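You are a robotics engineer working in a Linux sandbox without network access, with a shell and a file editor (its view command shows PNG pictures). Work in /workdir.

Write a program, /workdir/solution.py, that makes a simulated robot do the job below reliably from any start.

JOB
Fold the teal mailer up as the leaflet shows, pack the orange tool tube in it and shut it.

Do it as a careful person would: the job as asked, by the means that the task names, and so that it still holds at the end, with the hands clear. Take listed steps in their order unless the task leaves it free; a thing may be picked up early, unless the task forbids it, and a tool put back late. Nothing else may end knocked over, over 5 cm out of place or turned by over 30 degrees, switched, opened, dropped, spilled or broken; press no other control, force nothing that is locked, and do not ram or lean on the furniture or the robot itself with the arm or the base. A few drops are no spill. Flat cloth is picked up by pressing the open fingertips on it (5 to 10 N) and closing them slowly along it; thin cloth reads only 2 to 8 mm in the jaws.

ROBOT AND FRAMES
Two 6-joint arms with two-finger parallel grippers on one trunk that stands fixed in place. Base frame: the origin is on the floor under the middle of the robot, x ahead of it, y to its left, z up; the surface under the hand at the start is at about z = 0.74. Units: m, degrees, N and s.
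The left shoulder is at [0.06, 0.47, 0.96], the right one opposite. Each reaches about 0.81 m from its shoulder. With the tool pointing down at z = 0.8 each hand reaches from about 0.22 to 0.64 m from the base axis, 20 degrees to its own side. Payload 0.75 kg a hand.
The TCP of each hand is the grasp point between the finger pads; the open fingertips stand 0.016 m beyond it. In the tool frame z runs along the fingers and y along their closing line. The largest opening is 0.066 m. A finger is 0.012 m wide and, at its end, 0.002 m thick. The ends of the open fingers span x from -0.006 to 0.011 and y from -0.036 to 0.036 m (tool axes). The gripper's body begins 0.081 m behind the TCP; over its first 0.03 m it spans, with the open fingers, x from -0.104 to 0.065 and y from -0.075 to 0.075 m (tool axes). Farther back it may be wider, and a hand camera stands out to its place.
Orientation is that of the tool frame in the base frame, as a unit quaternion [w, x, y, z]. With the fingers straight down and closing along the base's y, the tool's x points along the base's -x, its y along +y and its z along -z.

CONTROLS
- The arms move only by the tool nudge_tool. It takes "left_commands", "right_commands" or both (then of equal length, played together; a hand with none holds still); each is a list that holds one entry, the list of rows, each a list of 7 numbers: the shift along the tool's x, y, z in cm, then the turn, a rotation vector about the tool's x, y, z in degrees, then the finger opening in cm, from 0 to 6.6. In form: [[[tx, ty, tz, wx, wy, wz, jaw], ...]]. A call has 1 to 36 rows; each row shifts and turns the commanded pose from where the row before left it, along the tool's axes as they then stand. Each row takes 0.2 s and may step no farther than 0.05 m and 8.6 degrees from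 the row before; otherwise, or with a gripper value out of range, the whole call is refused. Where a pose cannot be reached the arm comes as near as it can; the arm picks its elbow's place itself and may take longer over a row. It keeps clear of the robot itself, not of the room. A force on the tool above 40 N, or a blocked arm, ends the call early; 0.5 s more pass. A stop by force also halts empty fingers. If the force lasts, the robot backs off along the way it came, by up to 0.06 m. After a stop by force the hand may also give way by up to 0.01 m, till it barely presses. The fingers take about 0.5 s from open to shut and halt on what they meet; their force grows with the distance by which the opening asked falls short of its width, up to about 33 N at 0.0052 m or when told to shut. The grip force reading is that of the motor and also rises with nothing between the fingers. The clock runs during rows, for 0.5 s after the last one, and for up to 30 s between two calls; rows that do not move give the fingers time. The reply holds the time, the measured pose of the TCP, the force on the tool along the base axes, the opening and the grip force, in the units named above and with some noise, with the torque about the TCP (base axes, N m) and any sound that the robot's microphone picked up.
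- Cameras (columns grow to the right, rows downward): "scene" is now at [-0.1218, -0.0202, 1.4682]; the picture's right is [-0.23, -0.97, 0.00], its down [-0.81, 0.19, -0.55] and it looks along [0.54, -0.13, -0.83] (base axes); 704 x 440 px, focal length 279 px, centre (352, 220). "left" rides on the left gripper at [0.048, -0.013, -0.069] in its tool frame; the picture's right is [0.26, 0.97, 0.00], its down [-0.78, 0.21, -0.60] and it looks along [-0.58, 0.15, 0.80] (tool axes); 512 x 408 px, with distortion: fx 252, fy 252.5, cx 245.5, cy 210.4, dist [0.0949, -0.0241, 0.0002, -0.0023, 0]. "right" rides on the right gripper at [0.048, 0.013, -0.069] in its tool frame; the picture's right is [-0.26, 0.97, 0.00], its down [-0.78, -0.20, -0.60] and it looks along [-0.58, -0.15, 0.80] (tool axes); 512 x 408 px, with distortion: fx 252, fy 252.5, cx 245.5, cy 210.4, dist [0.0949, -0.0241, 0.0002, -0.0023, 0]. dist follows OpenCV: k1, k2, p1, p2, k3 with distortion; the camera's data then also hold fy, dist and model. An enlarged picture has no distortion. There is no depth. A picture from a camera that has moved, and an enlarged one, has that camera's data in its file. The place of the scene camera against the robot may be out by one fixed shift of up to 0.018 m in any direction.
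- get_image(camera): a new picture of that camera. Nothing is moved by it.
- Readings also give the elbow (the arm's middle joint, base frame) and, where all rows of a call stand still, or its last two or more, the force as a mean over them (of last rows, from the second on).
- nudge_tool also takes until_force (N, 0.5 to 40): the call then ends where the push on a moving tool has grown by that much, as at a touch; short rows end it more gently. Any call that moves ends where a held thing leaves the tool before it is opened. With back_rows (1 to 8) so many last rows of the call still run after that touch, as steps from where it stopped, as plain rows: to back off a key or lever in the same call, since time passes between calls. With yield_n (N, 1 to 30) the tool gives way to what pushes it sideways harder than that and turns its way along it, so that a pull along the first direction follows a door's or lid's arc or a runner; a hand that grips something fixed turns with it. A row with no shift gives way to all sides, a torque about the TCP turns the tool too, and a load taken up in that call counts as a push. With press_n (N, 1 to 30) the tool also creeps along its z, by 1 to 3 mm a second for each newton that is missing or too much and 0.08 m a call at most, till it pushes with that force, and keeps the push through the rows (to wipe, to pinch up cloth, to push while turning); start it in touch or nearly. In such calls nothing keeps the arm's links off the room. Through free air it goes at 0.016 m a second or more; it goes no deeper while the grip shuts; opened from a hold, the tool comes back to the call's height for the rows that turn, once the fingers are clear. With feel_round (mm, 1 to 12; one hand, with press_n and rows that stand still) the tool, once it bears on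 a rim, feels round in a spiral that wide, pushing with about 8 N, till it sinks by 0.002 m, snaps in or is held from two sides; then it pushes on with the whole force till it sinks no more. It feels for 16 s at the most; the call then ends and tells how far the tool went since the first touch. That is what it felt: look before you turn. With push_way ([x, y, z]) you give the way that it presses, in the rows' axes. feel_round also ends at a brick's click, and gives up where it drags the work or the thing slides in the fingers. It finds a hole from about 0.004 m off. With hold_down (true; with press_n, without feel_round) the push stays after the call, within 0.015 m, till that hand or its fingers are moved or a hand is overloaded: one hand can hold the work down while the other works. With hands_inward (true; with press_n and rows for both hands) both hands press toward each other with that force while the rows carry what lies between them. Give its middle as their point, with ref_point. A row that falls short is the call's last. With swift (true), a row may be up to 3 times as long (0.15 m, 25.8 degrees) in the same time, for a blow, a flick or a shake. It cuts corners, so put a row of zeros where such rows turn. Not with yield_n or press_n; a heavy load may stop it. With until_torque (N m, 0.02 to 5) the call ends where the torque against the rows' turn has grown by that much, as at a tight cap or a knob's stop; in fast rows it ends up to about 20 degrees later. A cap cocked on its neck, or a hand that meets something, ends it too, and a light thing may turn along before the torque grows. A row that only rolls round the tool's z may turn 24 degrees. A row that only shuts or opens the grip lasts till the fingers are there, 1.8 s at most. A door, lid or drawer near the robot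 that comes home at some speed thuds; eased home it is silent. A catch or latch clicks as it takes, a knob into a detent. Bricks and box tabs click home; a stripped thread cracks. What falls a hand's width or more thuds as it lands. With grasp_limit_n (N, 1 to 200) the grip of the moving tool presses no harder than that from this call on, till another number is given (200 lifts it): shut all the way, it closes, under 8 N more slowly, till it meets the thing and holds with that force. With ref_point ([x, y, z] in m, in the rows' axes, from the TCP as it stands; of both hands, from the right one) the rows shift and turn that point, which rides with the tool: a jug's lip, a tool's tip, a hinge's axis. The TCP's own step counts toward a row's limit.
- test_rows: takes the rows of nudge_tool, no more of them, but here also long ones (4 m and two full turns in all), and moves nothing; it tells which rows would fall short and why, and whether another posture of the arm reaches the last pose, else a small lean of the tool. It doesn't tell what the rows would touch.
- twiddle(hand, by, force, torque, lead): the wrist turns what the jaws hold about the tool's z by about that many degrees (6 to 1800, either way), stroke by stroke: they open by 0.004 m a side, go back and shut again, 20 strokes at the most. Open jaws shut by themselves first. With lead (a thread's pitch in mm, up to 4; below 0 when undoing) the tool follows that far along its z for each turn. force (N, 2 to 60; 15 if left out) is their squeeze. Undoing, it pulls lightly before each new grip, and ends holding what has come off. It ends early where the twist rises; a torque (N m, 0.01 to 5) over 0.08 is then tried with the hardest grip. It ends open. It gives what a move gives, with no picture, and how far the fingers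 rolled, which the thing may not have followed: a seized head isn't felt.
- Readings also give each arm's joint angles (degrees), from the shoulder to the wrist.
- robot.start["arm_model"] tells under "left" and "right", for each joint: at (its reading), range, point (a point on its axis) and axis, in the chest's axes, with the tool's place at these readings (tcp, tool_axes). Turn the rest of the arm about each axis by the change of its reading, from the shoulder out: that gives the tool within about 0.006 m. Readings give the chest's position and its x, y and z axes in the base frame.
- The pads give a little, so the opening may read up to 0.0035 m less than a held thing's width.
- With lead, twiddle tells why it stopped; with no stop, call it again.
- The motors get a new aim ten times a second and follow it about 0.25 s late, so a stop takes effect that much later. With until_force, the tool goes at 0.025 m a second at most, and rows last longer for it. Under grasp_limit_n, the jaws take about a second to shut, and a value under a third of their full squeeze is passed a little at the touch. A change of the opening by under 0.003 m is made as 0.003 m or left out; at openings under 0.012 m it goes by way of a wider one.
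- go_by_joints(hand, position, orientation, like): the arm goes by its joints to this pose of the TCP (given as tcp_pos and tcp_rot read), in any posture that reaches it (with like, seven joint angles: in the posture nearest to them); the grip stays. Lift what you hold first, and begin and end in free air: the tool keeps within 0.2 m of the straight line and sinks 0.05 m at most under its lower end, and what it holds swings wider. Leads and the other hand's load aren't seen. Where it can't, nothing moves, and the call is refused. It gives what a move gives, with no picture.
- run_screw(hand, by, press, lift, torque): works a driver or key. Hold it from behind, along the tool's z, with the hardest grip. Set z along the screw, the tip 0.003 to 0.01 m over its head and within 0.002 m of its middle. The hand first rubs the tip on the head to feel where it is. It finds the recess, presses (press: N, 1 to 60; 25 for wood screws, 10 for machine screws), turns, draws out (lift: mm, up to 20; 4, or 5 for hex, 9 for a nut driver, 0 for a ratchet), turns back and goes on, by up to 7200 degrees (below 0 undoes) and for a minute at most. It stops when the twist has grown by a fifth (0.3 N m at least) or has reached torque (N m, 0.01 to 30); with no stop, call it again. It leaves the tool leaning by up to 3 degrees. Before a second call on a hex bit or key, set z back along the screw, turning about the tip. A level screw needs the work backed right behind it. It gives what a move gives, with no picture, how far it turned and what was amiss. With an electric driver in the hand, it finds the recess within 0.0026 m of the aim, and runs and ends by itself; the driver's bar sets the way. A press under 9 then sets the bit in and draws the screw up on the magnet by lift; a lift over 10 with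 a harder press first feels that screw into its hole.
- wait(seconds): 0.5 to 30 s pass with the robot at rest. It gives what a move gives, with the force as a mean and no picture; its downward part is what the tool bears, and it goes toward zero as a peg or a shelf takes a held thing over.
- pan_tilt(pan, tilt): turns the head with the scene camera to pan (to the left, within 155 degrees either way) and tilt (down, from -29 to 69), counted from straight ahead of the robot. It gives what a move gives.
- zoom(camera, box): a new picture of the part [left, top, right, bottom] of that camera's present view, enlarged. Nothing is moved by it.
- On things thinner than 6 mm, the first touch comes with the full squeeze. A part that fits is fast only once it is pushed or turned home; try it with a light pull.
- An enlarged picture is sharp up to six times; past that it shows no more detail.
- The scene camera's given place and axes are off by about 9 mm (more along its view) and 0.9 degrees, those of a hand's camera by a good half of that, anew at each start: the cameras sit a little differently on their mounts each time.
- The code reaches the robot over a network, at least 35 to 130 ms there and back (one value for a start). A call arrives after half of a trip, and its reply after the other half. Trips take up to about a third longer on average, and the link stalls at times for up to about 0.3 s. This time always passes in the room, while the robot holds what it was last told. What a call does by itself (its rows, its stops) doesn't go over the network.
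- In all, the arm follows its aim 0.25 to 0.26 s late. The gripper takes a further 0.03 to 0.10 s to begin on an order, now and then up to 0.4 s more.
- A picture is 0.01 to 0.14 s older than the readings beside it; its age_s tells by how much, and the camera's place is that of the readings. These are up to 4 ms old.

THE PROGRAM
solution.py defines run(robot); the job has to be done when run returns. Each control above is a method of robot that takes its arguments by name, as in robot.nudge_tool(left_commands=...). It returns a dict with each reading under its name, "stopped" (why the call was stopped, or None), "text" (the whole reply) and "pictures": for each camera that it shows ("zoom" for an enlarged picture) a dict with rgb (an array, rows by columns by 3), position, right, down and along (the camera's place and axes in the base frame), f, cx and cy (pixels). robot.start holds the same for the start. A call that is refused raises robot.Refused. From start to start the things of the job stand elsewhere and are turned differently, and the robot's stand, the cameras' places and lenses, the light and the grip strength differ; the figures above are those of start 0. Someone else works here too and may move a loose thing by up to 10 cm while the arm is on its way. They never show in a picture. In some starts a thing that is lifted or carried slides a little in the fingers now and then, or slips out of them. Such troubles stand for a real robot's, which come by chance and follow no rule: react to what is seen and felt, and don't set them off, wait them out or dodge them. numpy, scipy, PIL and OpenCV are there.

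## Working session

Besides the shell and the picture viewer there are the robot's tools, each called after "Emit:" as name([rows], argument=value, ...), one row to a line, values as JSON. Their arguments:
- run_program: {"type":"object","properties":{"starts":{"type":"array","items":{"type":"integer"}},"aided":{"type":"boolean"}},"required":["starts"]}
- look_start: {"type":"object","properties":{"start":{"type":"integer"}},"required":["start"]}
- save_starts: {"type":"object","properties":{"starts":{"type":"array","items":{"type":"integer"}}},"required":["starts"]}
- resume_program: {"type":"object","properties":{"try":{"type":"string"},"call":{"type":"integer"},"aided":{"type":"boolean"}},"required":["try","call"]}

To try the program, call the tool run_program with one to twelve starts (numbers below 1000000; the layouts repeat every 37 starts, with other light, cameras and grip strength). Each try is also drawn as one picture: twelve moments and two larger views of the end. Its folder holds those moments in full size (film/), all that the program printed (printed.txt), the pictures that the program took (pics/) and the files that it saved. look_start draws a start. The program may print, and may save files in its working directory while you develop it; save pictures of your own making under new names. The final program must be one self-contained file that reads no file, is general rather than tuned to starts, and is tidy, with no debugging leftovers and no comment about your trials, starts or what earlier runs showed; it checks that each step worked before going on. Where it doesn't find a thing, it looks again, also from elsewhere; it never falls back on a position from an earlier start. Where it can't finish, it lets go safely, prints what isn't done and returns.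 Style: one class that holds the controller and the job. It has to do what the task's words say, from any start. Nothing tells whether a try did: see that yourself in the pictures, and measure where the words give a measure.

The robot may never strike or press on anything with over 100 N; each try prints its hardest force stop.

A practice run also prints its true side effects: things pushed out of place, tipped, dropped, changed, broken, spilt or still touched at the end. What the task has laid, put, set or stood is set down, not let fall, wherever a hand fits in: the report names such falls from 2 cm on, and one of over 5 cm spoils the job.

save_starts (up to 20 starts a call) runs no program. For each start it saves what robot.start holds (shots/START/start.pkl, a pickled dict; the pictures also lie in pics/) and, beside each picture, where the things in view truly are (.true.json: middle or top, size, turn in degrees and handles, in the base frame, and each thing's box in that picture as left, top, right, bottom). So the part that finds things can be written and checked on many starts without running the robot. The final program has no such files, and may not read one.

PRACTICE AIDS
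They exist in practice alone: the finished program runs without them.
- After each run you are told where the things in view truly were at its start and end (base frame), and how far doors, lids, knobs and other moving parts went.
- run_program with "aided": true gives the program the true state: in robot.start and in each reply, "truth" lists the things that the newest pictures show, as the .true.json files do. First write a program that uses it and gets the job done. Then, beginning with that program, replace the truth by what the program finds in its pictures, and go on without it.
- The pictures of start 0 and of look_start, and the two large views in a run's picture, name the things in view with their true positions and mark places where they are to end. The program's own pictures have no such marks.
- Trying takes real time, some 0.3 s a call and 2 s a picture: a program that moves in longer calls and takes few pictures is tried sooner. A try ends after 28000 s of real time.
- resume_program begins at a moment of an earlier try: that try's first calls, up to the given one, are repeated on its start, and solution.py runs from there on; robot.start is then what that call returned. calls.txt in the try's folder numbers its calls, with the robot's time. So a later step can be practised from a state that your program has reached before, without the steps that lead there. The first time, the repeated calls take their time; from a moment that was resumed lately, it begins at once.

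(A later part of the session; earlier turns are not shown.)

```bash
cd /workdir; cat ops.py
```

```text
from ctl import *
OTHER = {'left': 'right', 'right': 'left'}
DOWN = lean(0, 0)
class Ops(Ctl):
    def base(self, hand, p, R, jaw=0):
        flip = np.diag([1., SIDE[hand], 1])
        return flip @ p + TABLE * Z, flip @ R @ flip, jaw, np.zeros(3)

    def home(self, hand, q):
        """The hand's resting place out at its own side, with the wrist as in these joint angles."""
        p, R = self.true_tcp(hand, np.r_[np.radians([-15 * SIDE[hand], -5, 112]), q[3:]], self.fault[hand])
        return p + R @ TIP, R, self.jaw[hand], np.zeros(3)

    def rise(self, hand, mm, jaw=None):
        tip, R, _ = self.goal[hand]
        return tip + Z * mm / 1000, R, self.jaw[hand] if jaw is None else jaw, np.zeros(3)

    def reach(self, ways, speed=150, near=UPRIGHT):
        """Take up each hand's posture out at its own side, then bring it in along its way."""
        for h, way in ways.items():
            q = self.solve(h, *way[-1][:2], near)
            for point in way[::-1]:
                q = self.solve(h, *point[:2], q)
            self.jump(h, self.home(h, q), q)
        self.move(ways, speed, 1)

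    def leave(self, *hands, up=70):
        ways = {h: [self.rise(h, up), self.home(h, self.goal[h][2])] for h in hands}
        self.move(ways)

    def hold_down(self, spots, force=16, over=90, near=UPRIGHT):
        """Set closed fingertips on the card and press it to the table."""
        self.reach({h: [self.at(h, (*p, over), R), self.at(h, (*p, 14), R)] for h, (p, R) in spots.items()}, near=near)
        self.move({h: [self.at(h, (*p, 3), R), self.at(h, (*p, 3), R, 0, -force * Z)] for h, (p, R) in spots.items()}, 30, 2)

    def let_go(self, *hands):
        self.move({h: [self.rise(h, 1), self.rise(h, 10)] for h in hands}, 40)
        self.leave(*hands)

    def slide(self, x, y, heading, spot, R):
        self.hold_down({h: (spot, R) for h in SIDE}, 7)
        start, yaw = self.origin, np.degrees(rotvec(self.axes)[2])
        ways = {h: [] for h in SIDE}
        for k in np.linspace(0, 1, 7)[1:]:
            self.origin, self.axes = start + k * (np.array([x, y, TABLE]) - start), turn(Z, yaw + k * (heading - yaw))
            for h in SIDE:
                ways[h].append(self.at(h, (*spot, 3), R, 0, -7 * Z))
        self.move(ways, 50, 2)
        for _ in range(3):
            self.note('slid', *self.where('left'), *self.where('right'))
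            if max(map(self.miss, SIDE)) < 4:
                break
            self.move({h: [self.stay(h)] for h in SIDE}, hold=2, trim=0.9)
        self.let_go(*SIDE)

    def pry(self, hand, hinge, out, length, top, R, near=UPRIGHT):
        """Push the lower finger against a flat panel's cut edge and carry that edge up by friction."""
        o, hinge = np.array([cos(out), sin(out), 0]), np.array([*hinge, 0.])
        finger = np.sign(R[:, 1] @ o)

        def spot(r, z, inward=0, down=0):
            return self.at(hand, hinge + o * r + Z * z, R, 66, -o * inward - Z * down, finger)

        def felt():
            p = self.where(hand, finger)
            return (p - hinge) @ o, p[2]

        self.reach({hand: [spot(length + 10, 80), spot(length + 9, 10)]}, near=near)
        self.move({hand: [spot(length + 7, 2), spot(length + 6, -2, 0, 3)]}, 30, 2)
        _, z = felt()
        self.move({hand: [spot(length - 1.5, z - 0.8, 4, 1), spot(length - 1.5, z - 0.8, 9)]}, 20, 2)
        r = felt()[0] - 1.5
        self.note('pry', z, r + 1.5 - length)
        arc = [(a, np.interp(a, [20, 50], [9, 3])) for a in (4, 9, 14, 20, *np.linspace(28, top, 4))]
        self.move({hand: [spot(r * cos(a) + 1.5 * sin(a), z + 1.5 + r * sin(a) - 1.5 * cos(a), f * cos(a), f * sin(a))
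                          for a, f in arc]}, 30, 5)
        self.move({hand: [spot((r + 12) * cos(top), (r + 12) * sin(top)), spot(length + 15, 25)]}, 80)

    def fork(self, hand, wall, r, v, behind, jaw=66, push=(0, 0, 0), lag=0):
        """The outer fingertip behind the wall at that angle, the hand reaching in from the side."""
        rise, swing = (np.interp(wall, (0, 20, 45, 75, 115, 140), row) for row in (
            (34, 28, 10, 0, 0, -5), (0, 3, 22, 30, 31, 32)))
        F = turn(-Y, wall)
        R = turn(-Y, wall - lag) @ turn(X, rise) @ turn(Z, -swing) @ lean(90, 90)
        return self.at(hand, np.array([56.5, 0, 1.5]) + F @ [r, v, -behind], R, jaw, F @ push, finger=1)

    def raise_wall(self, hand):
        holder = OTHER[hand]
        self.hold_down({holder: ((-16, 10), lean(0, 0, -168)) if self.end > 0 else ((14, 22), lean(40, 4, -3))})
        self.pry(hand, (78, 90.5), 90, 53.5, 36, lean(90, 15))
        self.note('ear', shot=1)
        way = lambda a, v, behind=2, r=42, jaw=66: self.fork(hand, a, r, v, behind, jaw, lag=min(a / 4, 5, 16 - a / 3))
        self.leave(hand, up=30)
        self.reach({hand: [way(0, 200, -60, 38), way(0, 165, -14, 38)]}, near=-UPRIGHT)
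        self.move({hand: [way(0, 145, -5, 38), way(0, 120, -2, 38), way(0, 89, -1, 38)]}, 50, 1)
        self.note('under', *self.where(hand, 1), shot=1)
        self.move({hand: [way(a, 88, r=38) for a in (10, 20, 30, 42)]}, 25, 3)
        self.note('up', *self.where(hand, 1), shot=1)
        self.move({hand: [way(20, 92), way(9, 96), way(9, 76)]}, 30, 1)
        self.note('in', *self.where(hand, 1), shot=1)
        self.follow(hand, [way(25, 76), way(40, 76, jaw=55), way(55, 76, 2, 43, 32), way(62, 76, 2, 43, 12)], rounds=2)
        self.note('arc', *self.where(hand, 1), shot=1)
        self.move({hand: [way(62, 76, 3, 43, 0)]}, hold=3, trim=0)
        self.note('grip', *self.where(hand), 1000 * self.reply[hand + '_grip_width'], shot=1)

    def tip_wall(self, hand):
        """Lead the gripped wall past the upright; the push toward its crease keeps the floor on the table."""
        def way(a):
            down, lag, drive = (np.interp(a, (55, 80, 100, 140), row) for row in ((2, 18, 20, 10), (-5, -8, -4, 8), (1, 4, 6, 10)))
            return self.fork(hand, a, 43, 77, 1.5, 0, (-down, 0, drive), lag)

        holder = OTHER[hand]
        self.move({hand: [way(70), way(82)]}, 20, 1, 20)
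        self.note('upright', *self.where(hand), shot=1)
        self.move({holder: [self.rise(holder, 1), self.rise(holder, 10)]}, 40)
        tip, R, _ = self.goal[holder]
        self.move({holder: [(tip + self.axes @ [-0.02, 0, 0.07], R, 0, 0 * Z), (tip + self.axes @ [-0.03, 0.18 * SIDE[holder], 0.1], R, 0, 0 * Z)]})
        self.leave(holder, up=10)
        self.note('alone', *self.where(hand), shot=1)
        self.move({hand: [way(a) for a in (95, 108, 122, 135)]}, 20, 1, 20)
        self.note('tipped', *self.where(hand), shot=1)

    def press_wall(self, hand, top=157):
        """Take the tipped wall over from the other hand and press it far enough that it springs back to upright."""
        def way(a, force=0, gap=0):
            return self.at(hand, np.array([56.5, 0, 1.5]) + turn(-Y, a) @ [43, 5, -2 - gap], R, 0, -force * Z)

        other, R, force = OTHER[hand], lean(65, 20), 15
        self.reach({hand: [self.at(hand, (50, 170, 150), R), self.at(hand, (45, 5, 80), R), way(133, 0, 14)]})
        self.move({hand: [way(134), way(137, force)]}, 30, 1)
        self.move({other: [self.fork(other, 135, 43, 77, 8, 16, lag=7), self.fork(other, 135, 85, 155, 8, 16, lag=7)]}, 80)
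        self.leave(other, up=30)
        self.note('handed', *self.where(hand), shot=1)
        self.move({hand: [way(147, force), way(top, force)]}, 25, 2)
        for _ in range(4):
            high = self.where(hand)[2] - 1.5 - 43 * sin(top) + 2 * cos(top)
            self.note('pressed', force, high, *self.where(hand), shot=1)
            if high < 1.2:
                break
            force = min(force + 1.5 * high, 26)
            self.move({hand: [way(top, force)]}, hold=2)
        self.reply = self.robot.wait(seconds=6)
        self.move({hand: [way(140, 6), way(120, 2), way(100), way(85), way(80, 0, 10)]}, 30)
        self.note('back', *self.where(hand), shot=1)
        self.move({hand: [self.at(hand, (85, 60, 70), R), self.at(hand, (85, 190, 130), R)]})
        self.leave(hand, up=10)
        self.note('end', shot=1)

    def hold_floor(self, hand, spot=(-12, 22), pose=(140, 7, 183)):
        self.end = 1
        self.hold_down({hand: (spot, lean(*pose))})

    def fold_ear(self, hand, ear=-22):
        """Sweep the ear inward with one finger, low down so that its wall stays put, then pinch it to the wall."""
        def way(n, v, jaw, r=24, wall=84, push=(0, 0, 0), finger=-1):
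            F = turn(-Y, wall)
            R = turn(-Y, 85) @ turn(Z, -32) @ lean(90, 90)
            return self.at(hand, np.array([56.5, 0, 1.5]) + F @ [r, v, n], R, jaw, F @ push, finger)

        back = min(53 * sin(ear) - 14, -10)
        self.reach({hand: [way(0, 200, 0, 130), way(back, 180, 0, 80)]}, near=-UPRIGHT)
        self.move({hand: [way(back, 170, 0, 55), way(back, 90 + 38 * cos(ear), 0)]}, 100, 1)
        self.note('behind', *self.where(hand, -1), shot=1)
        for a in ((back / 2, 130, 0), (4, 133, 14), (19, 127, 30), (29, 115, 42), (32, 100, 46), (30, 86, 44, 25), (22, 75, 36, 26)):
            self.move({hand: [way(*a)]}, 35, 1)
            self.note('sw', shot=1)
        self.move({hand: [way(3, 75, 0, 26, 89, (0, -3, 0))]}, hold=3)
        self.note('pinched', *self.where(hand), 1000 * self.reply[hand + '_grip_width'], shot=1)
        self.move({hand: [way(22, 74, 36, 25, 89), way(26, 100, 36, 25, 89), way(24, 160, 36, 75)]}, 60)
        self.leave(hand, up=30)
        self.note('end', shot=1)

    def nudge_wall(self, hand, now, to):
        """Push a standing wall in or out to an angle; the crease's friction keeps part of that."""
        R, side = turn(-Y, 84) @ turn(Z, -33) @ lean(90, 90), np.sign(to - now)

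        def way(wall, v, r=40, push=0):
            F = turn(-Y, wall)
            return self.at(hand, np.array([56.5, 0, 1.5]) + F @ [r, v, -3 * side], R, 0, F @ Z * push * side)

        clear = now - 24 * side
        self.reach({hand: [way(clear, 200, 125), way(clear, 140, 80)]}, near=-UPRIGHT)
        self.move({hand: [way(clear, 72)]}, 80)
        self.move({hand: [way(to, 72, push=3)]}, 30, 8)
        self.note('pushed', *self.where(hand), shot=1)
        self.move({hand: [way(now - 12 * side, 72)]}, 15)
        self.move({hand: [way(clear, 72), way(clear, 150, 85)]}, 80)
        self.leave(hand, up=30)
        self.note('nudged', shot=1)

    @staticmethod
    def astride(tilt, pitch=8):
        """The tool across a side wall, leaning outward, its camera bracket toward the front."""
        return lean(90, tilt) @ turn(Y, pitch) @ turn(Z, 180)

    def roller(self, hand, outer, bend, r, push, s=42, tilt=None, jaw=None, u=-26):
        """One fingertip on the side flap's last panel and the other behind its outer wall, at these crease angles."""
        way = lambda a: np.array([0, cos(a), sin(a)])
        hinge = np.array([u, 93.5, 1.5])
        inner = hinge + 53.5 * way(outer) + 7 * way(outer + bend / 2) + s * way(outer + bend) - 2 * way(outer + bend + 90)
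        if tilt is None:
            span = inner - (hinge + r * way(outer) - 2 * way(outer + 90))
            tilt, jaw = np.degrees(np.arctan2(span[2], -span[1])), np.linalg.norm(span) - 1.5
        return self.at(hand, inner, self.astride(max(tilt, 4), 10), jaw, (0, *push), finger=1)

    def raise_side(self, hand):
        self.pry(hand, (0, 150), 90, 56.5, 55, self.astride(15, 0), -UPRIGHT)
        self.note('pried', shot=1)
        flat = lambda v, z: self.at(hand, (-10, v, z), self.astride(57, 0), 66, finger=-1)

        def way(a, tilt, gap=0, r=42):
            p = np.array([-10, 93.5, 1.5]) + turn(X, a) @ [0, r, -2.5 - gap]
            return self.at(hand, p, self.astride(tilt, 0), 66, finger=-1)

        self.move({hand: [flat(235, 40), flat(222, 6)]}, 80)
        self.move({hand: [flat(205, 3), flat(190, 4), flat(170, 10), flat(150, 14), flat(135, 14)]}, 40, 1)
        self.move({hand: [way(45, 50), way(65, 44), way(84, 36)]}, 40, 5)
        self.note('up', *self.where(hand, -1), shot=1)
        self.move({hand: [way(60, 40), way(40, 44), way(40, 44, 6), way(40, 50, 18, 125)]}, 80)
        self.note('free', shot=1)

    def roll_side(self, hand):
        way = lambda *a, **k: self.roller(hand, *a, **k)
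        self.move({hand: [way(25, 16, 0, (0, 0), s=75, tilt=60, jaw=50), way(31, 16, 0, (0, 0), s=40, tilt=64, jaw=50)]}, 80)
        self.note('before', shot=1)
        for a in ((58, 28, 0, (-2, 0)), (74, 48, 0, (-3, -1))):
            self.move({hand: [way(*a, s=40, tilt=64, jaw=52)]}, 40, 1, 20)
            self.note('roll', *a[:2], *self.where(hand, 1), shot=1)
        for a in ((85, 75, 44, (-5, -2)), (87, 110, 38, (-5, -4)), (87, 140, 25, (-5, -4)), (88, 158, 17, (-4, -1))):
            self.move({hand: [way(*a)]}, 30, 1, 20)
            self.note('roll', *a[:2], *self.where(hand, 1), shot=1)
        at = lambda z, push=0, jaw=0, u=-26, v=90, tilt=4: self.at(hand, (u, v, z), self.astride(tilt, 10), jaw, push * Z)
        for z in (19, 21, 23):
            self.move({hand: [at(z, 2)]}, 30, 3)
            self.note('pinch', *self.where(hand), 1000 * self.reply[hand + '_grip_width'], shot=1)
            if self.reply[hand + '_grip_width'] < 0.0115:
                break
        self.move({hand: [at(z - 2, -6), at(z - 6, -22)]}, 20, 4, grasp_limit_n=10)
        self.note('shear', *self.where(hand), 1000 * self.reply[hand + '_grip_width'], shot=1)
        self.move({hand: [at(z - 6, -6), at(z - 6, 0, 26)]}, hold=1, grasp_limit_n=200)
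        self.move({hand: [at(70, 0, 26), at(68, 0, 0, -15, 87.5, 8)]}, 80, 1)
        self.note('open', shot=1)
        self.move({hand: [at(57, -4, 0, -15, 87.5, 8), at(56, -18, 0, -15, 87.5, 8)]}, 30, 4)
        self.note('seated', *self.where(hand), shot=1)
        self.move({hand: [at(57, 0, 0, -15, 87.5, 8), at(75, 0, 0, -15, 87.5, 8)]}, 50)
        self.leave(hand, up=30)

    def lift_tube(self, hand, centre, heading):
        """Take the tube across its middle from above; heading is that of its long axis."""
        R = lean(0, 0, heading)
        spot = lambda z, jaw: (np.array([*centre[:2], TABLE + z / 1000]), R, jaw, 0 * Z)
        self.reach({hand: [spot(110, 55), spot(40, 55)]})
        self.move({hand: [spot(11, 55)]}, 60, 1)
        self.move({hand: [spot(11, 0)]}, hold=4)
        self.note('tube', 1000 * self.reply[hand + '_grip_width'])
        self.move({hand: [spot(100, 0)]}, 100)

    def park_tube(self, hand, x, y):
        spot = lambda z, jaw: (np.array([x, y, TABLE + z / 1000]), DOWN, jaw, 0 * Z)
        self.move({hand: [spot(100, 0), spot(20, 0)]})
        self.move({hand: [spot(10, 0)]}, 40, 2)
        self.move({hand: [spot(10, 45)]}, hold=2)
        self.leave(hand)

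    def pack_tube(self, hand):
        R = lean(170, 12, -90)
        spot = lambda z, jaw=0: self.at(hand, (-9, 0, z), R, jaw)
        self.move({hand: [self.at(hand, (-40, 170, 130), R), self.at(hand, (-30, 0, 120), R), spot(70), spot(35)]}, 100)
        self.move({hand: [spot(14)]}, 30, 2)
        self.note('down', *self.where(hand), shot=1)
        self.move({hand: [spot(14, 33)]}, hold=2)
        self.move({hand: [spot(65, 33), self.at(hand, (-30, 0, 100), R, 33), self.at(hand, (-40, 170, 130), R, 33)]}, 100)
        self.leave(hand, up=10)
        self.note('packed', shot=1)

    def hold_lid(self, hand):
        """Grip the upright lid at its top from above and press the box down through it."""
        R = lean(90, 30, 90)
        way = lambda v, z, jaw, push=0, u=57: self.at(hand, (u, v, z), R, jaw, -push * Z)
        self.reach({hand: [way(140, 250, 50), way(20, 232, 50)]})
        self.move({hand: [way(-15, 167, 50)]}, 80)
        self.move({hand: [way(-15, 167, 0)]}, hold=3)
        self.move({hand: [way(-15, 167, 0, 4, 66), way(-15, 166, 0, 9, 70)]}, hold=1)
        self.note('lid held', *self.where(hand), 1000 * self.reply[hand + '_grip_width'], shot=1)

    def free_lid(self, hand):
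        R = lean(90, 30, 90)
        way = lambda v, z, jaw: self.at(hand, (57, v, z), R, jaw)
        self.move({hand: [way(-15, 167, 0), way(-15, 167, 30), way(20, 232, 30), way(140, 250, 30)]}, 80)
        self.leave(hand, up=1)

    def fold_wing(self, hand, dwell=1):
        R = turn(-Y, 90) @ turn(Z, -15) @ lean(90, 90)
        way = lambda n, out, jaw, z=122, push=(0, 0, 0): self.at(hand, (56.5 - n, 82.5 + out, z), R, jaw, push, finger=-1)
        self.reach({hand: [way(-18, 120, 0, 160), way(-20, 70, 0, 135)]}, near=-UPRIGHT)
        for n, out, jaw, push in ((-18, 34, 0, 0), (2, 34, 14, 0), (16, 28, 30, 2), (24, 17, 42, 3), (25, 4, 46, 4), (22, -10, 44, 5), (15, -20, 36, 5)):
            self.move({hand: [way(n, out, jaw, push=(0, -push, 0))]}, 35, 1)
            self.note('wing', shot=1)
        self.move({hand: [way(-5, -24, 0, push=(0, -3, 0))]}, hold=3)
        self.note('pinched', 1000 * self.reply[hand + '_grip_width'], shot=1)
        self.reply = self.robot.wait(seconds=dwell)
        self.move({hand: [way(14, -22, 36), way(22, 10, 40, 124), way(20, 70, 40, 140)]}, 60)
        self.leave(hand, up=30)
        self.note('end', shot=1)

    def hold_side(self, hand):
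        """Press the box down by the top of a finished side wall."""
        way = lambda v, z, push=0: self.at(hand, (-5, v, z), lean(95, 35, 90), 0, -push * Z)
        self.reach({hand: [way(180, 130), way(90, 75)]})
        self.move({hand: [way(90, 57), way(90, 57, 13)]}, 30, 2)
        self.note('side held', *self.where(hand), shot=1)

    def flap(self, hand, lid, tuck, tool, side, jaw, push=0, gap=0, r=33, finger=1):
        """A fingertip on the tuck flap's outer face at these crease angles, pushing toward the lid's hinge."""
        along = lambda a: np.array([-sin(a), 0, cos(a)])
        p = 109.3 * along(lid) + r * along(lid + tuck) + (2 + gap) * along(lid + tuck - 90)
        return self.at(hand, p + [56.5, 20, 54.7], turn(-Y, tool) @ lean(90, side, -90), jaw, -push * p / np.linalg.norm(p), finger)

    def fold_tuck(self, hand):
        """Bend the tuck flap forward in the jaws; it must stay springy, for its push on the front wall keeps the lid shut."""
        way = lambda tuck, tool, *a, **k: self.flap(hand, 0, tuck, tool, 32, *a, **k)
        self.reach({hand: [self.at(hand, (50, 150, 250), lean(90, 32, -90), 40), way(0, 0, 40, gap=18, r=68)]})
        self.move({hand: [way(0, 0, 40, gap=18)]}, 80)
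        self.move({hand: [way(0, 0, 0, gap=-1)]}, hold=3)
        self.note('grip', 1000 * self.reply[hand + '_grip_width'], shot=1)
        self.move({hand: [way(*a) for a in ((15, 20, 0, 3), (40, 45, 0, 8), (70, 65, 0, 10), (90, 72, 0, 12), (105, 76, 0, 14))]}, 30, 8, 20)
        self.note('tuck', shot=1)
        self.move({hand: [way(55, 55, 0), way(50, 50, 24, gap=9), way(50, 50, 24, gap=9, r=70), way(15, 15, 0, r=70)]}, 50)
        self.note('bent', shot=1)

    def shut(self, hand, bent=46, most=113):
        """Lead lid and tuck flap down with a fingertip on each, till the flap's end is inside the front wall."""
        along = lambda a: np.array([-sin(a), 0, cos(a)])
        hinge = np.array([56.5, -10, 54.7])

        def pose(tilt):
            side = np.interp(tilt, (0, 22), (30, 8))
            return turn(-Y, tilt) @ lean(90, side, -90), 5.3 * sin(side) * along(tilt)

        def way(lid, tuck, push=0, gap=0, spare=0, r=35):
            tilt = np.clip(lid + tuck / 2 - 90, 0, 28)
            R, corner = pose(tilt)
            p = 109.3 * along(lid) + r * along(lid + tuck) + (1.5 + gap) * along(lid + tuck - 90)
            jaw = (p @ along(lid + 90) + 1.5) / cos(lid - tilt) - 1.4 + spare
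            return self.at(hand, hinge + p + corner + 0.8 * along(tilt + 90), R, jaw, -push * p / np.linalg.norm(p), -1)

        self.move({hand: [way(0, bent - 25, gap=6, spare=20, r=66), way(0, bent - 18, gap=6, spare=20, r=40)]}, 60)
        for a in ((3, bent + 4, 1, 0, 14, 40), (6, 66, 2, 0, 12, 40), (8, 84, 4, 0, 10, 38), (8, 100, 4, 0, 5), (12, 108, 4), (22, 108, 4), (33, 108, 4),
                  (44, 110, 4), (54, most, 4), (61, most, 4), (67, most - 2, 4)):
            self.follow(hand, [way(*a)], rounds=0 if a[0] < 50 else 1)
            self.note('shut', *a[:2], 1000 * self.reply[hand + '_grip_width'], shot=1)
        R, corner = pose(28)
        for a, force in ((69, 2), (76, 3), (84, 5), (90, 9)):
            p = hinge + 78 * along(a) + 2 * along(a - 90) + corner
            self.move({hand: [self.at(hand, p, R, 60, force * along(a + 90), 1)]}, 30, 1 if a < 90 else 10)
            self.note('shut', a, shot=1)
        self.move({hand: [self.rise(hand, 1), self.rise(hand, 50)]}, 40)
        self.note('free', shot=1)
        self.leave(hand)
```

```bash
cd /workdir; cat harness.py; cat solution.py; cat vis.py; cat dev.py
```

```text
import sys,pickle,importlib; sys.path.insert(0,'/workdir')
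import numpy as np
from ops import *
import ops
from dev import zoomat
np.set_printoptions(precision=3,suppress=True,linewidth=200)
ab=lambda k:''.join(w[0] for w in k.split())
class Dev(Ops):
    mock=False; qh=None; quiet=False; half=55; aim=(20,0,50)
    def truth(s,r): return {t['name'].replace('teal mailer ',''):t for t in r.get('truth',[])}
    def take(s,T):
        s.ang=getattr(s,'ang',{}); s.ang.update({k:t['now'] for k,t in T.items() if 'now' in t and (s.mock or 'teal' not in k)})
    def snap(s,aim=None,half=None):
        return s.truth(s.robot.reply() if s.mock else zoomat(s.robot,s.origin+s.axes@np.array(aim or s.aim)/1000,half or s.half,s.cam))
    def measure(s):
        T=s.snap(); s.take(T); t=T.get('teal mailer')
        if t: s.origin=np.array([*t['centre'][:2],0.74]); s.axes=turn(Z,t['yaw']+90)
        return T
    def peek(s,key,aim,half=12):
        T=s.snap(aim,half); s.take(T); print('peek',' '.join(f"{ab(k)}={x['now']:.0f}" for k,x in sorted(T.items()) if 'now' in x)); return s.ang[key]
    def note(s,tag,*a,shot=0,aim=None,half=None,**view):
        if s.quiet or getattr(s,'only',None) and tag not in s.only: return
        t=f"{tag} {' '.join(f'{x:.1f}' for x in a)}"
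        if shot or s.mock:
            T=s.snap(aim,half); m=T.get('teal mailer')
            t+=' | '+' '.join(f"{ab(k)}={x['now']:.0f}" for k,x in sorted(T.items()) if abs(x.get('now',0))>0.5)
            if m: t+=f" | M{(1000*s.axes.T@(np.array(m['centre'])-s.origin)-[0,0,1.5]).round().astype(int)} {m['yaw']+90-np.degrees(rotvec(s.axes)[2]):.0f} t{m['tilt']}"
        for h in SIDE:
            e=1000*s.axes.T@(s.true_tip(h)[0]-s.goal[h][0])
            if np.linalg.norm(e)>2.5: t+=f' {h[0]}err{e.round().astype(int)}'
            if abs(s.trim[h]).max()>0.005: t+=f" {h[0]}F{(s.axes.T@s.reply[h+'_contact_force']).round().astype(int)}"
        if s.mock:
            t+=' '+s.robot.report()+(' '+str(np.degrees(s.goal[s.qh][2]).round().astype(int)) if s.qh else '')
            if shot: s.robot.shot(tag,**{**s.view,**view})
        print(t+''.join(' '+l for l in s.reply['text'].split('\n') if l.startswith('heard')))
    def save(s,name):
        d=dict(s.__dict__); d.pop('robot'); pickle.dump(d,open(name+'.pkl','wb')); print('SAVE',name,s.reply['t'])
    @classmethod
    def load(k,robot,path):
        s=k.__new__(k); s.__dict__.update(pickle.load(open(path,'rb'))); s.robot=robot; return s
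def setcal(s,st):
    C=pickle.load(open('/workdir/cal3.pkl','rb')); s.fault={h:np.r_[C[st,h][:6],C[st,h][12:]] for h in SIDE}
def real(robot,st=18):
    s=Dev(robot); s.cam=robot.start['pictures']['scene']; setcal(s,st); s.resync()
    for h in('right','left'): s.jump(h,s.home(h,np.radians([0,0,0,0,70,0])))
    s.measure(); return s
def mocked(view={},**kw):
    import mock
    r=mock.Mock(**kw); Dev.mock=True; Dev.DROOP=0; s=Dev(r); s.view=view
    for h in SIDE: s.jump(h,s.home(h,np.radians([0,0,0,0,70,0])))
    s.measure(); return s
def clearance(s,h,way,ang={},skip=(),near=None,other=True):
    """least gap (mm) of the hand at a waypoint to the things of the surrogate"""
    import mujoco
    r=s.robot; m=r.m
    if not hasattr(r,'d2'): r.d2=mujoco.MjData(m)
    d=r.d2; d.qpos[:]=r.d.qpos
    try: q=s.solve(h,way[0],way[1],np.array([0,.5,1.3,0,1.5,0]) if near is None else near)
    except Trouble: return -99,'reach',None
    d.qpos[r.ai[h]:r.ai[h]+8]=[*q,way[2]/2000,way[2]/2000]
    for n,i in zip(r.N,r.qa):
        for k in(n,n.split(' ',1)[-1]):
            if k in ang: d.qpos[i]=np.radians(ang[k])
    mujoco.mj_kinematics(m,d); best=(40,'')
    for g in r.G[h]:
        for o in r.O+(r.G[OTHER[h]] if other else []):
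            if 'finger' in r.names[g] and r.names[o] in skip: continue
            if r.names[o]!='table' and np.linalg.norm(d.geom_xpos[g]-d.geom_xpos[o])>m.geom_rbound[g]+m.geom_rbound[o]+0.04: continue
            e=1000*mujoco.mj_geomDistance(m,d,g,o,0.04,None)
            if 'finger' in r.names[g]: e=e*3+6
            if e<best[0] and e not in(0,6): best=(e,r.names[g].split()[1]+'|'+r.names[o])
    return round(best[0]),best[1],np.degrees(q).round().astype(int)
def search(s,h,cases,azs,tilts,rolls,jaw=0,finger=0,n=6,skip=('floor',),other=False):
    res=[]
    for az in azs:
      for tilt in tilts:
        for roll in rolls:
            c=min((clearance(s,h,s.at(h,p,lean(az,tilt,roll),jaw,finger=finger),ang,skip,other=other) for p,ang in cases),key=lambda c:c[0])
            if c[2] is not None and abs(c[2][[3,5]]).max()<160 and abs(c[2][4])>20 and c[2][2]>45: res.append((c[0],az,tilt,roll,c[1],c[2]))
    res.sort(key=lambda r:-r[0])
    for r in res[:n]: print('  ',*r)
def best(s,h,cases,x0,jaw=0,finger=0,skip=('floor','table'),flip=False,n=250,sig=(12,4,15),other=False,q5=18):
    """local random search of (az,tilt,roll)"""
    rng=np.random.default_rng(0); near=np.array([0,.5,1.3,0,-20 if flip else 20,0])
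    def f(x):
        c=min((clearance(s,h,s.at(h,p,lean(*x),jaw,finger=finger),ang,skip,near,other) for p,ang in cases),key=lambda c:c[0])
        if c[2] is None: return (-99,'',None)
        return (c[0]-max(0,abs(c[2][[3,5]]).max()-155)-2*max(0,q5-abs(c[2][4])),*c[1:])
    x=np.array(x0,float); b=f(x)
    for i in range(n):
        y=(x+rng.normal(size=3)*sig*rng.choice([.3,1,2])).round(); c=f(y)
        if c[0]>=b[0]: x,b=y,c
    print('  ',b[0],x.astype(int),*b[1:]); return x
import sys; sys.path.insert(0,'/workdir')
from harness import *
def run(robot):
    s=Dev.load(robot,'/workdir/runs/050_start18/a.pkl'); s.only=('x',)
    nt=robot.nudge_tool
    class W:
        def __getattr__(w,k): return getattr(robot,k)
        def nudge_tool(w,**k):
            before={h:s.read(h)[0] for h in SIDE}; r=nt(**k)
            if r['stopped']:
                print(len(next(iter(k.values()))[0]),[a for a in k],r['text'][:400].replace('\n',' | '))
                for h in SIDE: print(h,'before',1000*before[h],'read',1000*np.array(r[h+'_tcp_pos']),'sent(end)',1000*s.sent[h][0],'goal',1000*(s.goal[h][0]-s.goal[h][1]@TIP))
            return r
    s.robot=W()
    s.shut('left'); s.let_go('right')
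    for h in SIDE:
        s.move({h:[s.rise(h,-20),s.rise(h,0)]},hold=2); a=s.read(h)[0]; c=s.sent[h][0]
        s.jump(h,s.rise(h,0),s.goal[h][2]); s.move({h:[s.rise(h,-20),s.rise(h,0)]},hold=2); print(h,'offset',1000*(a-c-(s.read(h)[0]-s.sent[h][0])),'droop',1000*(s.read(h)[0]-s.sent[h][0]))
import numpy as np, cv2
from scipy.spatial.transform import Rotation as Ro
from scipy.ndimage import map_coordinates, gaussian_filter
# half outline (u,v) mm, going from the front middle over the left side to the back middle
HALF=[[(-110.5,12),(-110.5,91.5)],[(-108.5,93),(-106.5,119),(-92,144),(-64,144)],
 [(-58.5,146),(-58.5,148.5)],[(-54.5,149),(-51.5,206.5),(-42,206.5)],[(-18,206.5),(18,206.5)],[(42,206.5),(51.5,206.5),(54.5,149)],
 [(64,144),(92,144),(106.5,119),(108.5,97)],[(117,98),(125,105.5),(143,119),(159,127),(198.5,127),(213.5,84.5)],[(222,78),(247,78)],[(267.5,55),(267.5,0)]]
SLOT=[[(18,85.5),(18,90.3),(42,90.3),(42,85.5),(18,85.5)][::-1],[(-42,85.5),(-42,90.3),(-18,90.3),(-18,85.5),(-42,85.5)][::-1]]
def samples(lines,step=4):
    P=[];N=[];I=[];k=0
    for ln in lines:
        for a,b in zip(ln[:-1],ln[1:]):
            a=np.array(a,float);b=np.array(b,float);L=np.linalg.norm(b-a);t=(b-a)/L;n=np.array([-t[1],t[0]])
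            for s in np.arange(2,L-1.9,step):
                for m in(1,-1): P.append([*((a+t*s)*[1,m]),0]);N.append([*(n*[1,m]),0]);I.append(k)
            k+=1
    return np.array(P)/1000,np.array(N),np.array(I)
EP,EN,EI=samples(HALF+SLOT)
def campose(c):
    R=np.c_[c['right'],c['down'],c['along']]; U,_,V=np.linalg.svd(R); return np.array(c['position']),U@V
def proj(c,X):
    x=X[...,0]/X[...,2]; y=X[...,1]/X[...,2]
    if 'dist' in c:
        k1,k2,p1,p2,k3=c['dist']; r=np.minimum(x*x+y*y,2.2); g=1+r*(k1+r*(k2+r*k3))
        x,y=x*g+2*p1*x*y+p2*(r+2*x*x),y*g+p1*(r+2*y*y)+2*p2*x*y
    return np.stack([c['cx']+c['f']*x,c['cy']+c.get('fy',c['f'])*y],-1)
OFF=0.5
def tealness(rgb):
    a=rgb.astype('f4'); return gaussian_filter((a[...,2]+a[...,1])/2-a[...,0],0.6), a.max(2)
def edges(c,T,X,Nn,rng):
    t,br=T; u=proj(c,X); n=proj(c,X+Nn*1e-4)-u
    e=np.cross(Nn,c['_up']); tt=proj(c,X+e*1e-4)-u; nn=np.stack([-tt[:,1],tt[:,0]],1); nn*=np.sign((nn*n).sum(1))[:,None]/np.linalg.norm(nn,axis=1)[:,None]
    s=np.arange(-rng-4,rng+4.1,0.5); G=u[:,None]+nn[:,None]*s[None,:,None]-OFF
    pr=map_coordinates(t,[G[...,1],G[...,0]],order=1,cval=np.nan); b=map_coordinates(br,[G[...,1],G[...,0]],order=1)
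    pr=np.maximum(pr,0)
    g=pr[:,:-4]-pr[:,4:]; g=np.nan_to_num(g); g[:,:6]=0; g[:,-6:]=0
    sc=g*np.exp(-0.5*(s[2:-2]/(rng+1e-9))**2); k=sc.argmax(1)+2; i=np.arange(len(k)); k=np.clip(k,7,len(s)-8)
    lvl=pr[i,k-6]; out=pr[i,k+6]
    w=np.stack([pr[i,k+j] for j in range(-6,7)],1)
    pos=s[k]-3.25+0.5*np.clip((w-out[:,None])/(lvl-out+1e-6)[:,None],0,1.1).sum(1)
    good=(X[:,2]>0.03)&(lvl>35)&(out<0.35*lvl)&np.isfinite(pos)&(b[i,np.minimum(k+14,len(s)-1)]>60)&(np.abs(X[:,:2]/X[:,2:]).max(1)<1.15)
    return u+nn*pos[:,None],nn,good
def fit(c,p,R,rngs=(30,20,12,6,4,3,3),P=EP,N=EN):
    # p,R: camera in blank frame
    T=tealness(c['rgb'])
    for rng in rngs:
        c['_up']=R[2]
        U,nn,good=edges(c,T,(P-p)@R,N@R,rng); U=U[good];nn=nn[good];Q=P[good]
        for it in range(6):
            f=lambda d:((proj(c,(Q-p-d[:3])@(Ro.from_rotvec(d[3:]).as_matrix()@R))-U)*nn).sum(1)
            r=f(np.zeros(6)); J=np.stack([(f(e*1e-5)-r)/1e-5 for e in np.eye(6)],1)
            w=1/(1+(r/max(0.4,rng/6))**2); H=J.T@(J*w[:,None])+np.diag([1e3]*3+[1e2]*3)*rng**2/9
            d=-np.linalg.solve(H,J.T@(w*r)); p=p+d[:3]; R=Ro.from_rotvec(d[3:]).as_matrix()@R
    return p,R,dict(r=r,good=good,H=H,U=U,w=w)
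def draw(c,p,R,info=None,P=EP):
    im=c['rgb'].copy(); X=(P-p)@R
    for u in proj(c,X[X[:,2]>0.03]):
        if abs(u).max()<2000: cv2.circle(im,(int(u[0]),int(u[1])),1,(255,0,0),-1)
    return im
import numpy as np, time, os, sys, pickle, cv2
from scipy.spatial.transform import Rotation as Ro, Slerp
def Rq(q): return Ro.from_quat([q[1],q[2],q[3],q[0]]).as_matrix()
def qR(R):
    q=Ro.from_matrix(R).as_quat(); return [float(q[3]),float(q[0]),float(q[1]),float(q[2])]
def rot(ax,deg): return Ro.from_euler(ax,deg,degrees=True).as_matrix()
def rv(R): return np.degrees(Ro.from_matrix(R).as_rotvec())
R0=np.diag([-1.,1,-1])
np.set_printoptions(precision=4,suppress=True,linewidth=200)
def zoomat(robot,P,half=40,c=None):
    c=c or robot.start['pictures']['scene']
    d=np.array(P)-c['position']; z=d@c['along']
    u=c['cx']+c['f']*(d@c['right'])/z; v=c['cy']+c['f']*(d@c['down'])/z
    return robot.zoom(camera='scene',box=[u-half*1.6,v-half,u+half*1.6,v+half])
def load(png):
    import json
    d=json.load(open(png[:-4]+'.json')); d={k:(np.array(v) if isinstance(v,list) else v) for k,v in d.items()}
    d['rgb']=cv2.imread(png)[:,:,::-1].copy(); return d

TIP=np.array([0.0025,0,0.016])
def frame(z,x):
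    z=np.array(z,float); z/=np.linalg.norm(z); x=np.array(x,float); x-=z*(x@z); x/=np.linalg.norm(x)
    return np.c_[x,np.cross(z,x),z]
class Ctl:
    def __init__(s,robot):
        s.robot=robot; s.r=robot.start; s.cmd={}
        for h in('left','right'):
            s.cmd[h]=[np.array(s.r[h+'_tcp_pos']),Rq(s.r[h+'_tcp_rot']),6.6]
        s.cam=robot.start['pictures'].get('scene') if robot.start.get('pictures') else None
    def read(s,h): return np.array(s.r[h+'_tcp_pos']),Rq(s.r[h+'_tcp_rot'])
    def tip(s,h):
        p,R=s.read(h); return p+R@TIP
    def jump(s,h,tip,R):
        p=np.array(tip)-R@TIP
        s.r=s.robot.go_by_joints(hand=h,position=[float(a) for a in p],orientation=qR(R)); s.cmd[h][:2]=p,R
    def rows(s,h,way,v,w):
        p,R,j=s.cmd[h]; t=p+R@TIP; out=[]
        for t2,R2,j2 in way:
            t2=t if t2 is None else np.array(t2,float); R2=R if R2 is None else R2; j2=j if j2 is None else j2
            d=Ro.from_matrix(R.T@R2).as_rotvec()
            n=max(1,int(np.ceil(max(np.linalg.norm(t2-t)/(v*0.2),np.degrees(np.linalg.norm(d))/(w*0.2))-1e-6)))
            for k in range(1,n+1):
                Rk=R@Ro.from_rotvec(d*k/n).as_matrix(); out.append((t+(t2-t)*k/n-Rk@TIP,Rk,j2))
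            t,R,j=t2,R2,j2
        return out
    def go(s,v=0.1,w=35,hold=0,kw={},**ways):
        P={h:s.rows(h,way,v,w) for h,way in ways.items()}
        n=max(len(a) for a in P.values())+hold
        for h in P: P[h]+= [P[h][-1]]*(n-len(P[h]))
        for i in range(0,n,36):
            args={}
            for h in P:
                rows=[]
                for p,R,j in P[h][i:i+36]:
                    p0,R1,_=s.cmd[h]
                    rows.append([float(a) for a in (*(100*R1.T@(p-p0)),*rv(R1.T@R),j)]); s.cmd[h]=[p,R,j]
                args[h+'_commands']=[rows]
            s.r=s.robot.nudge_tool(**args,**kw)
            if s.r['stopped']: print('STOP',s.r['stopped']); break
        return s.r
    def truth(s,r): return {t['name'].replace('teal mailer ',''):t for t in r.get('truth',[])}
    def setM(s,r):
        t=s.truth(r)['teal mailer']; s.c=np.array([*t['centre'][:2],0.74]); s.M=rot('z',t['yaw']+90)
    def W(s,u,v,z): return s.c+s.M@np.array([u,v,z])/1000
    def L(s,p): return 1000*s.M.T@(p-s.c)
    def look(s,tag='',at=(30,0,30),half=60,hs=('left','right')):
        r=zoomat(s.robot,s.W(*at),half,s.cam); T=s.truth(r)
        ab=lambda k:''.join(w[0] for w in k.split())
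        m=T.get('teal mailer')
        print(tag,'|',' '.join(f"{ab(k)}={t['now']:.0f}" for k,t in sorted(T.items()) if 'now' in t), '| M',m and (s.L(np.array(m['centre'])).round(0),m['yaw'],m['tilt']),
          '|',' '.join(f"{h[0]}:{s.L(s.tip(h)).round(1)} F{(s.M.T@s.r[h+'_contact_force']).round(1)}" for h in hs))
        return T
```

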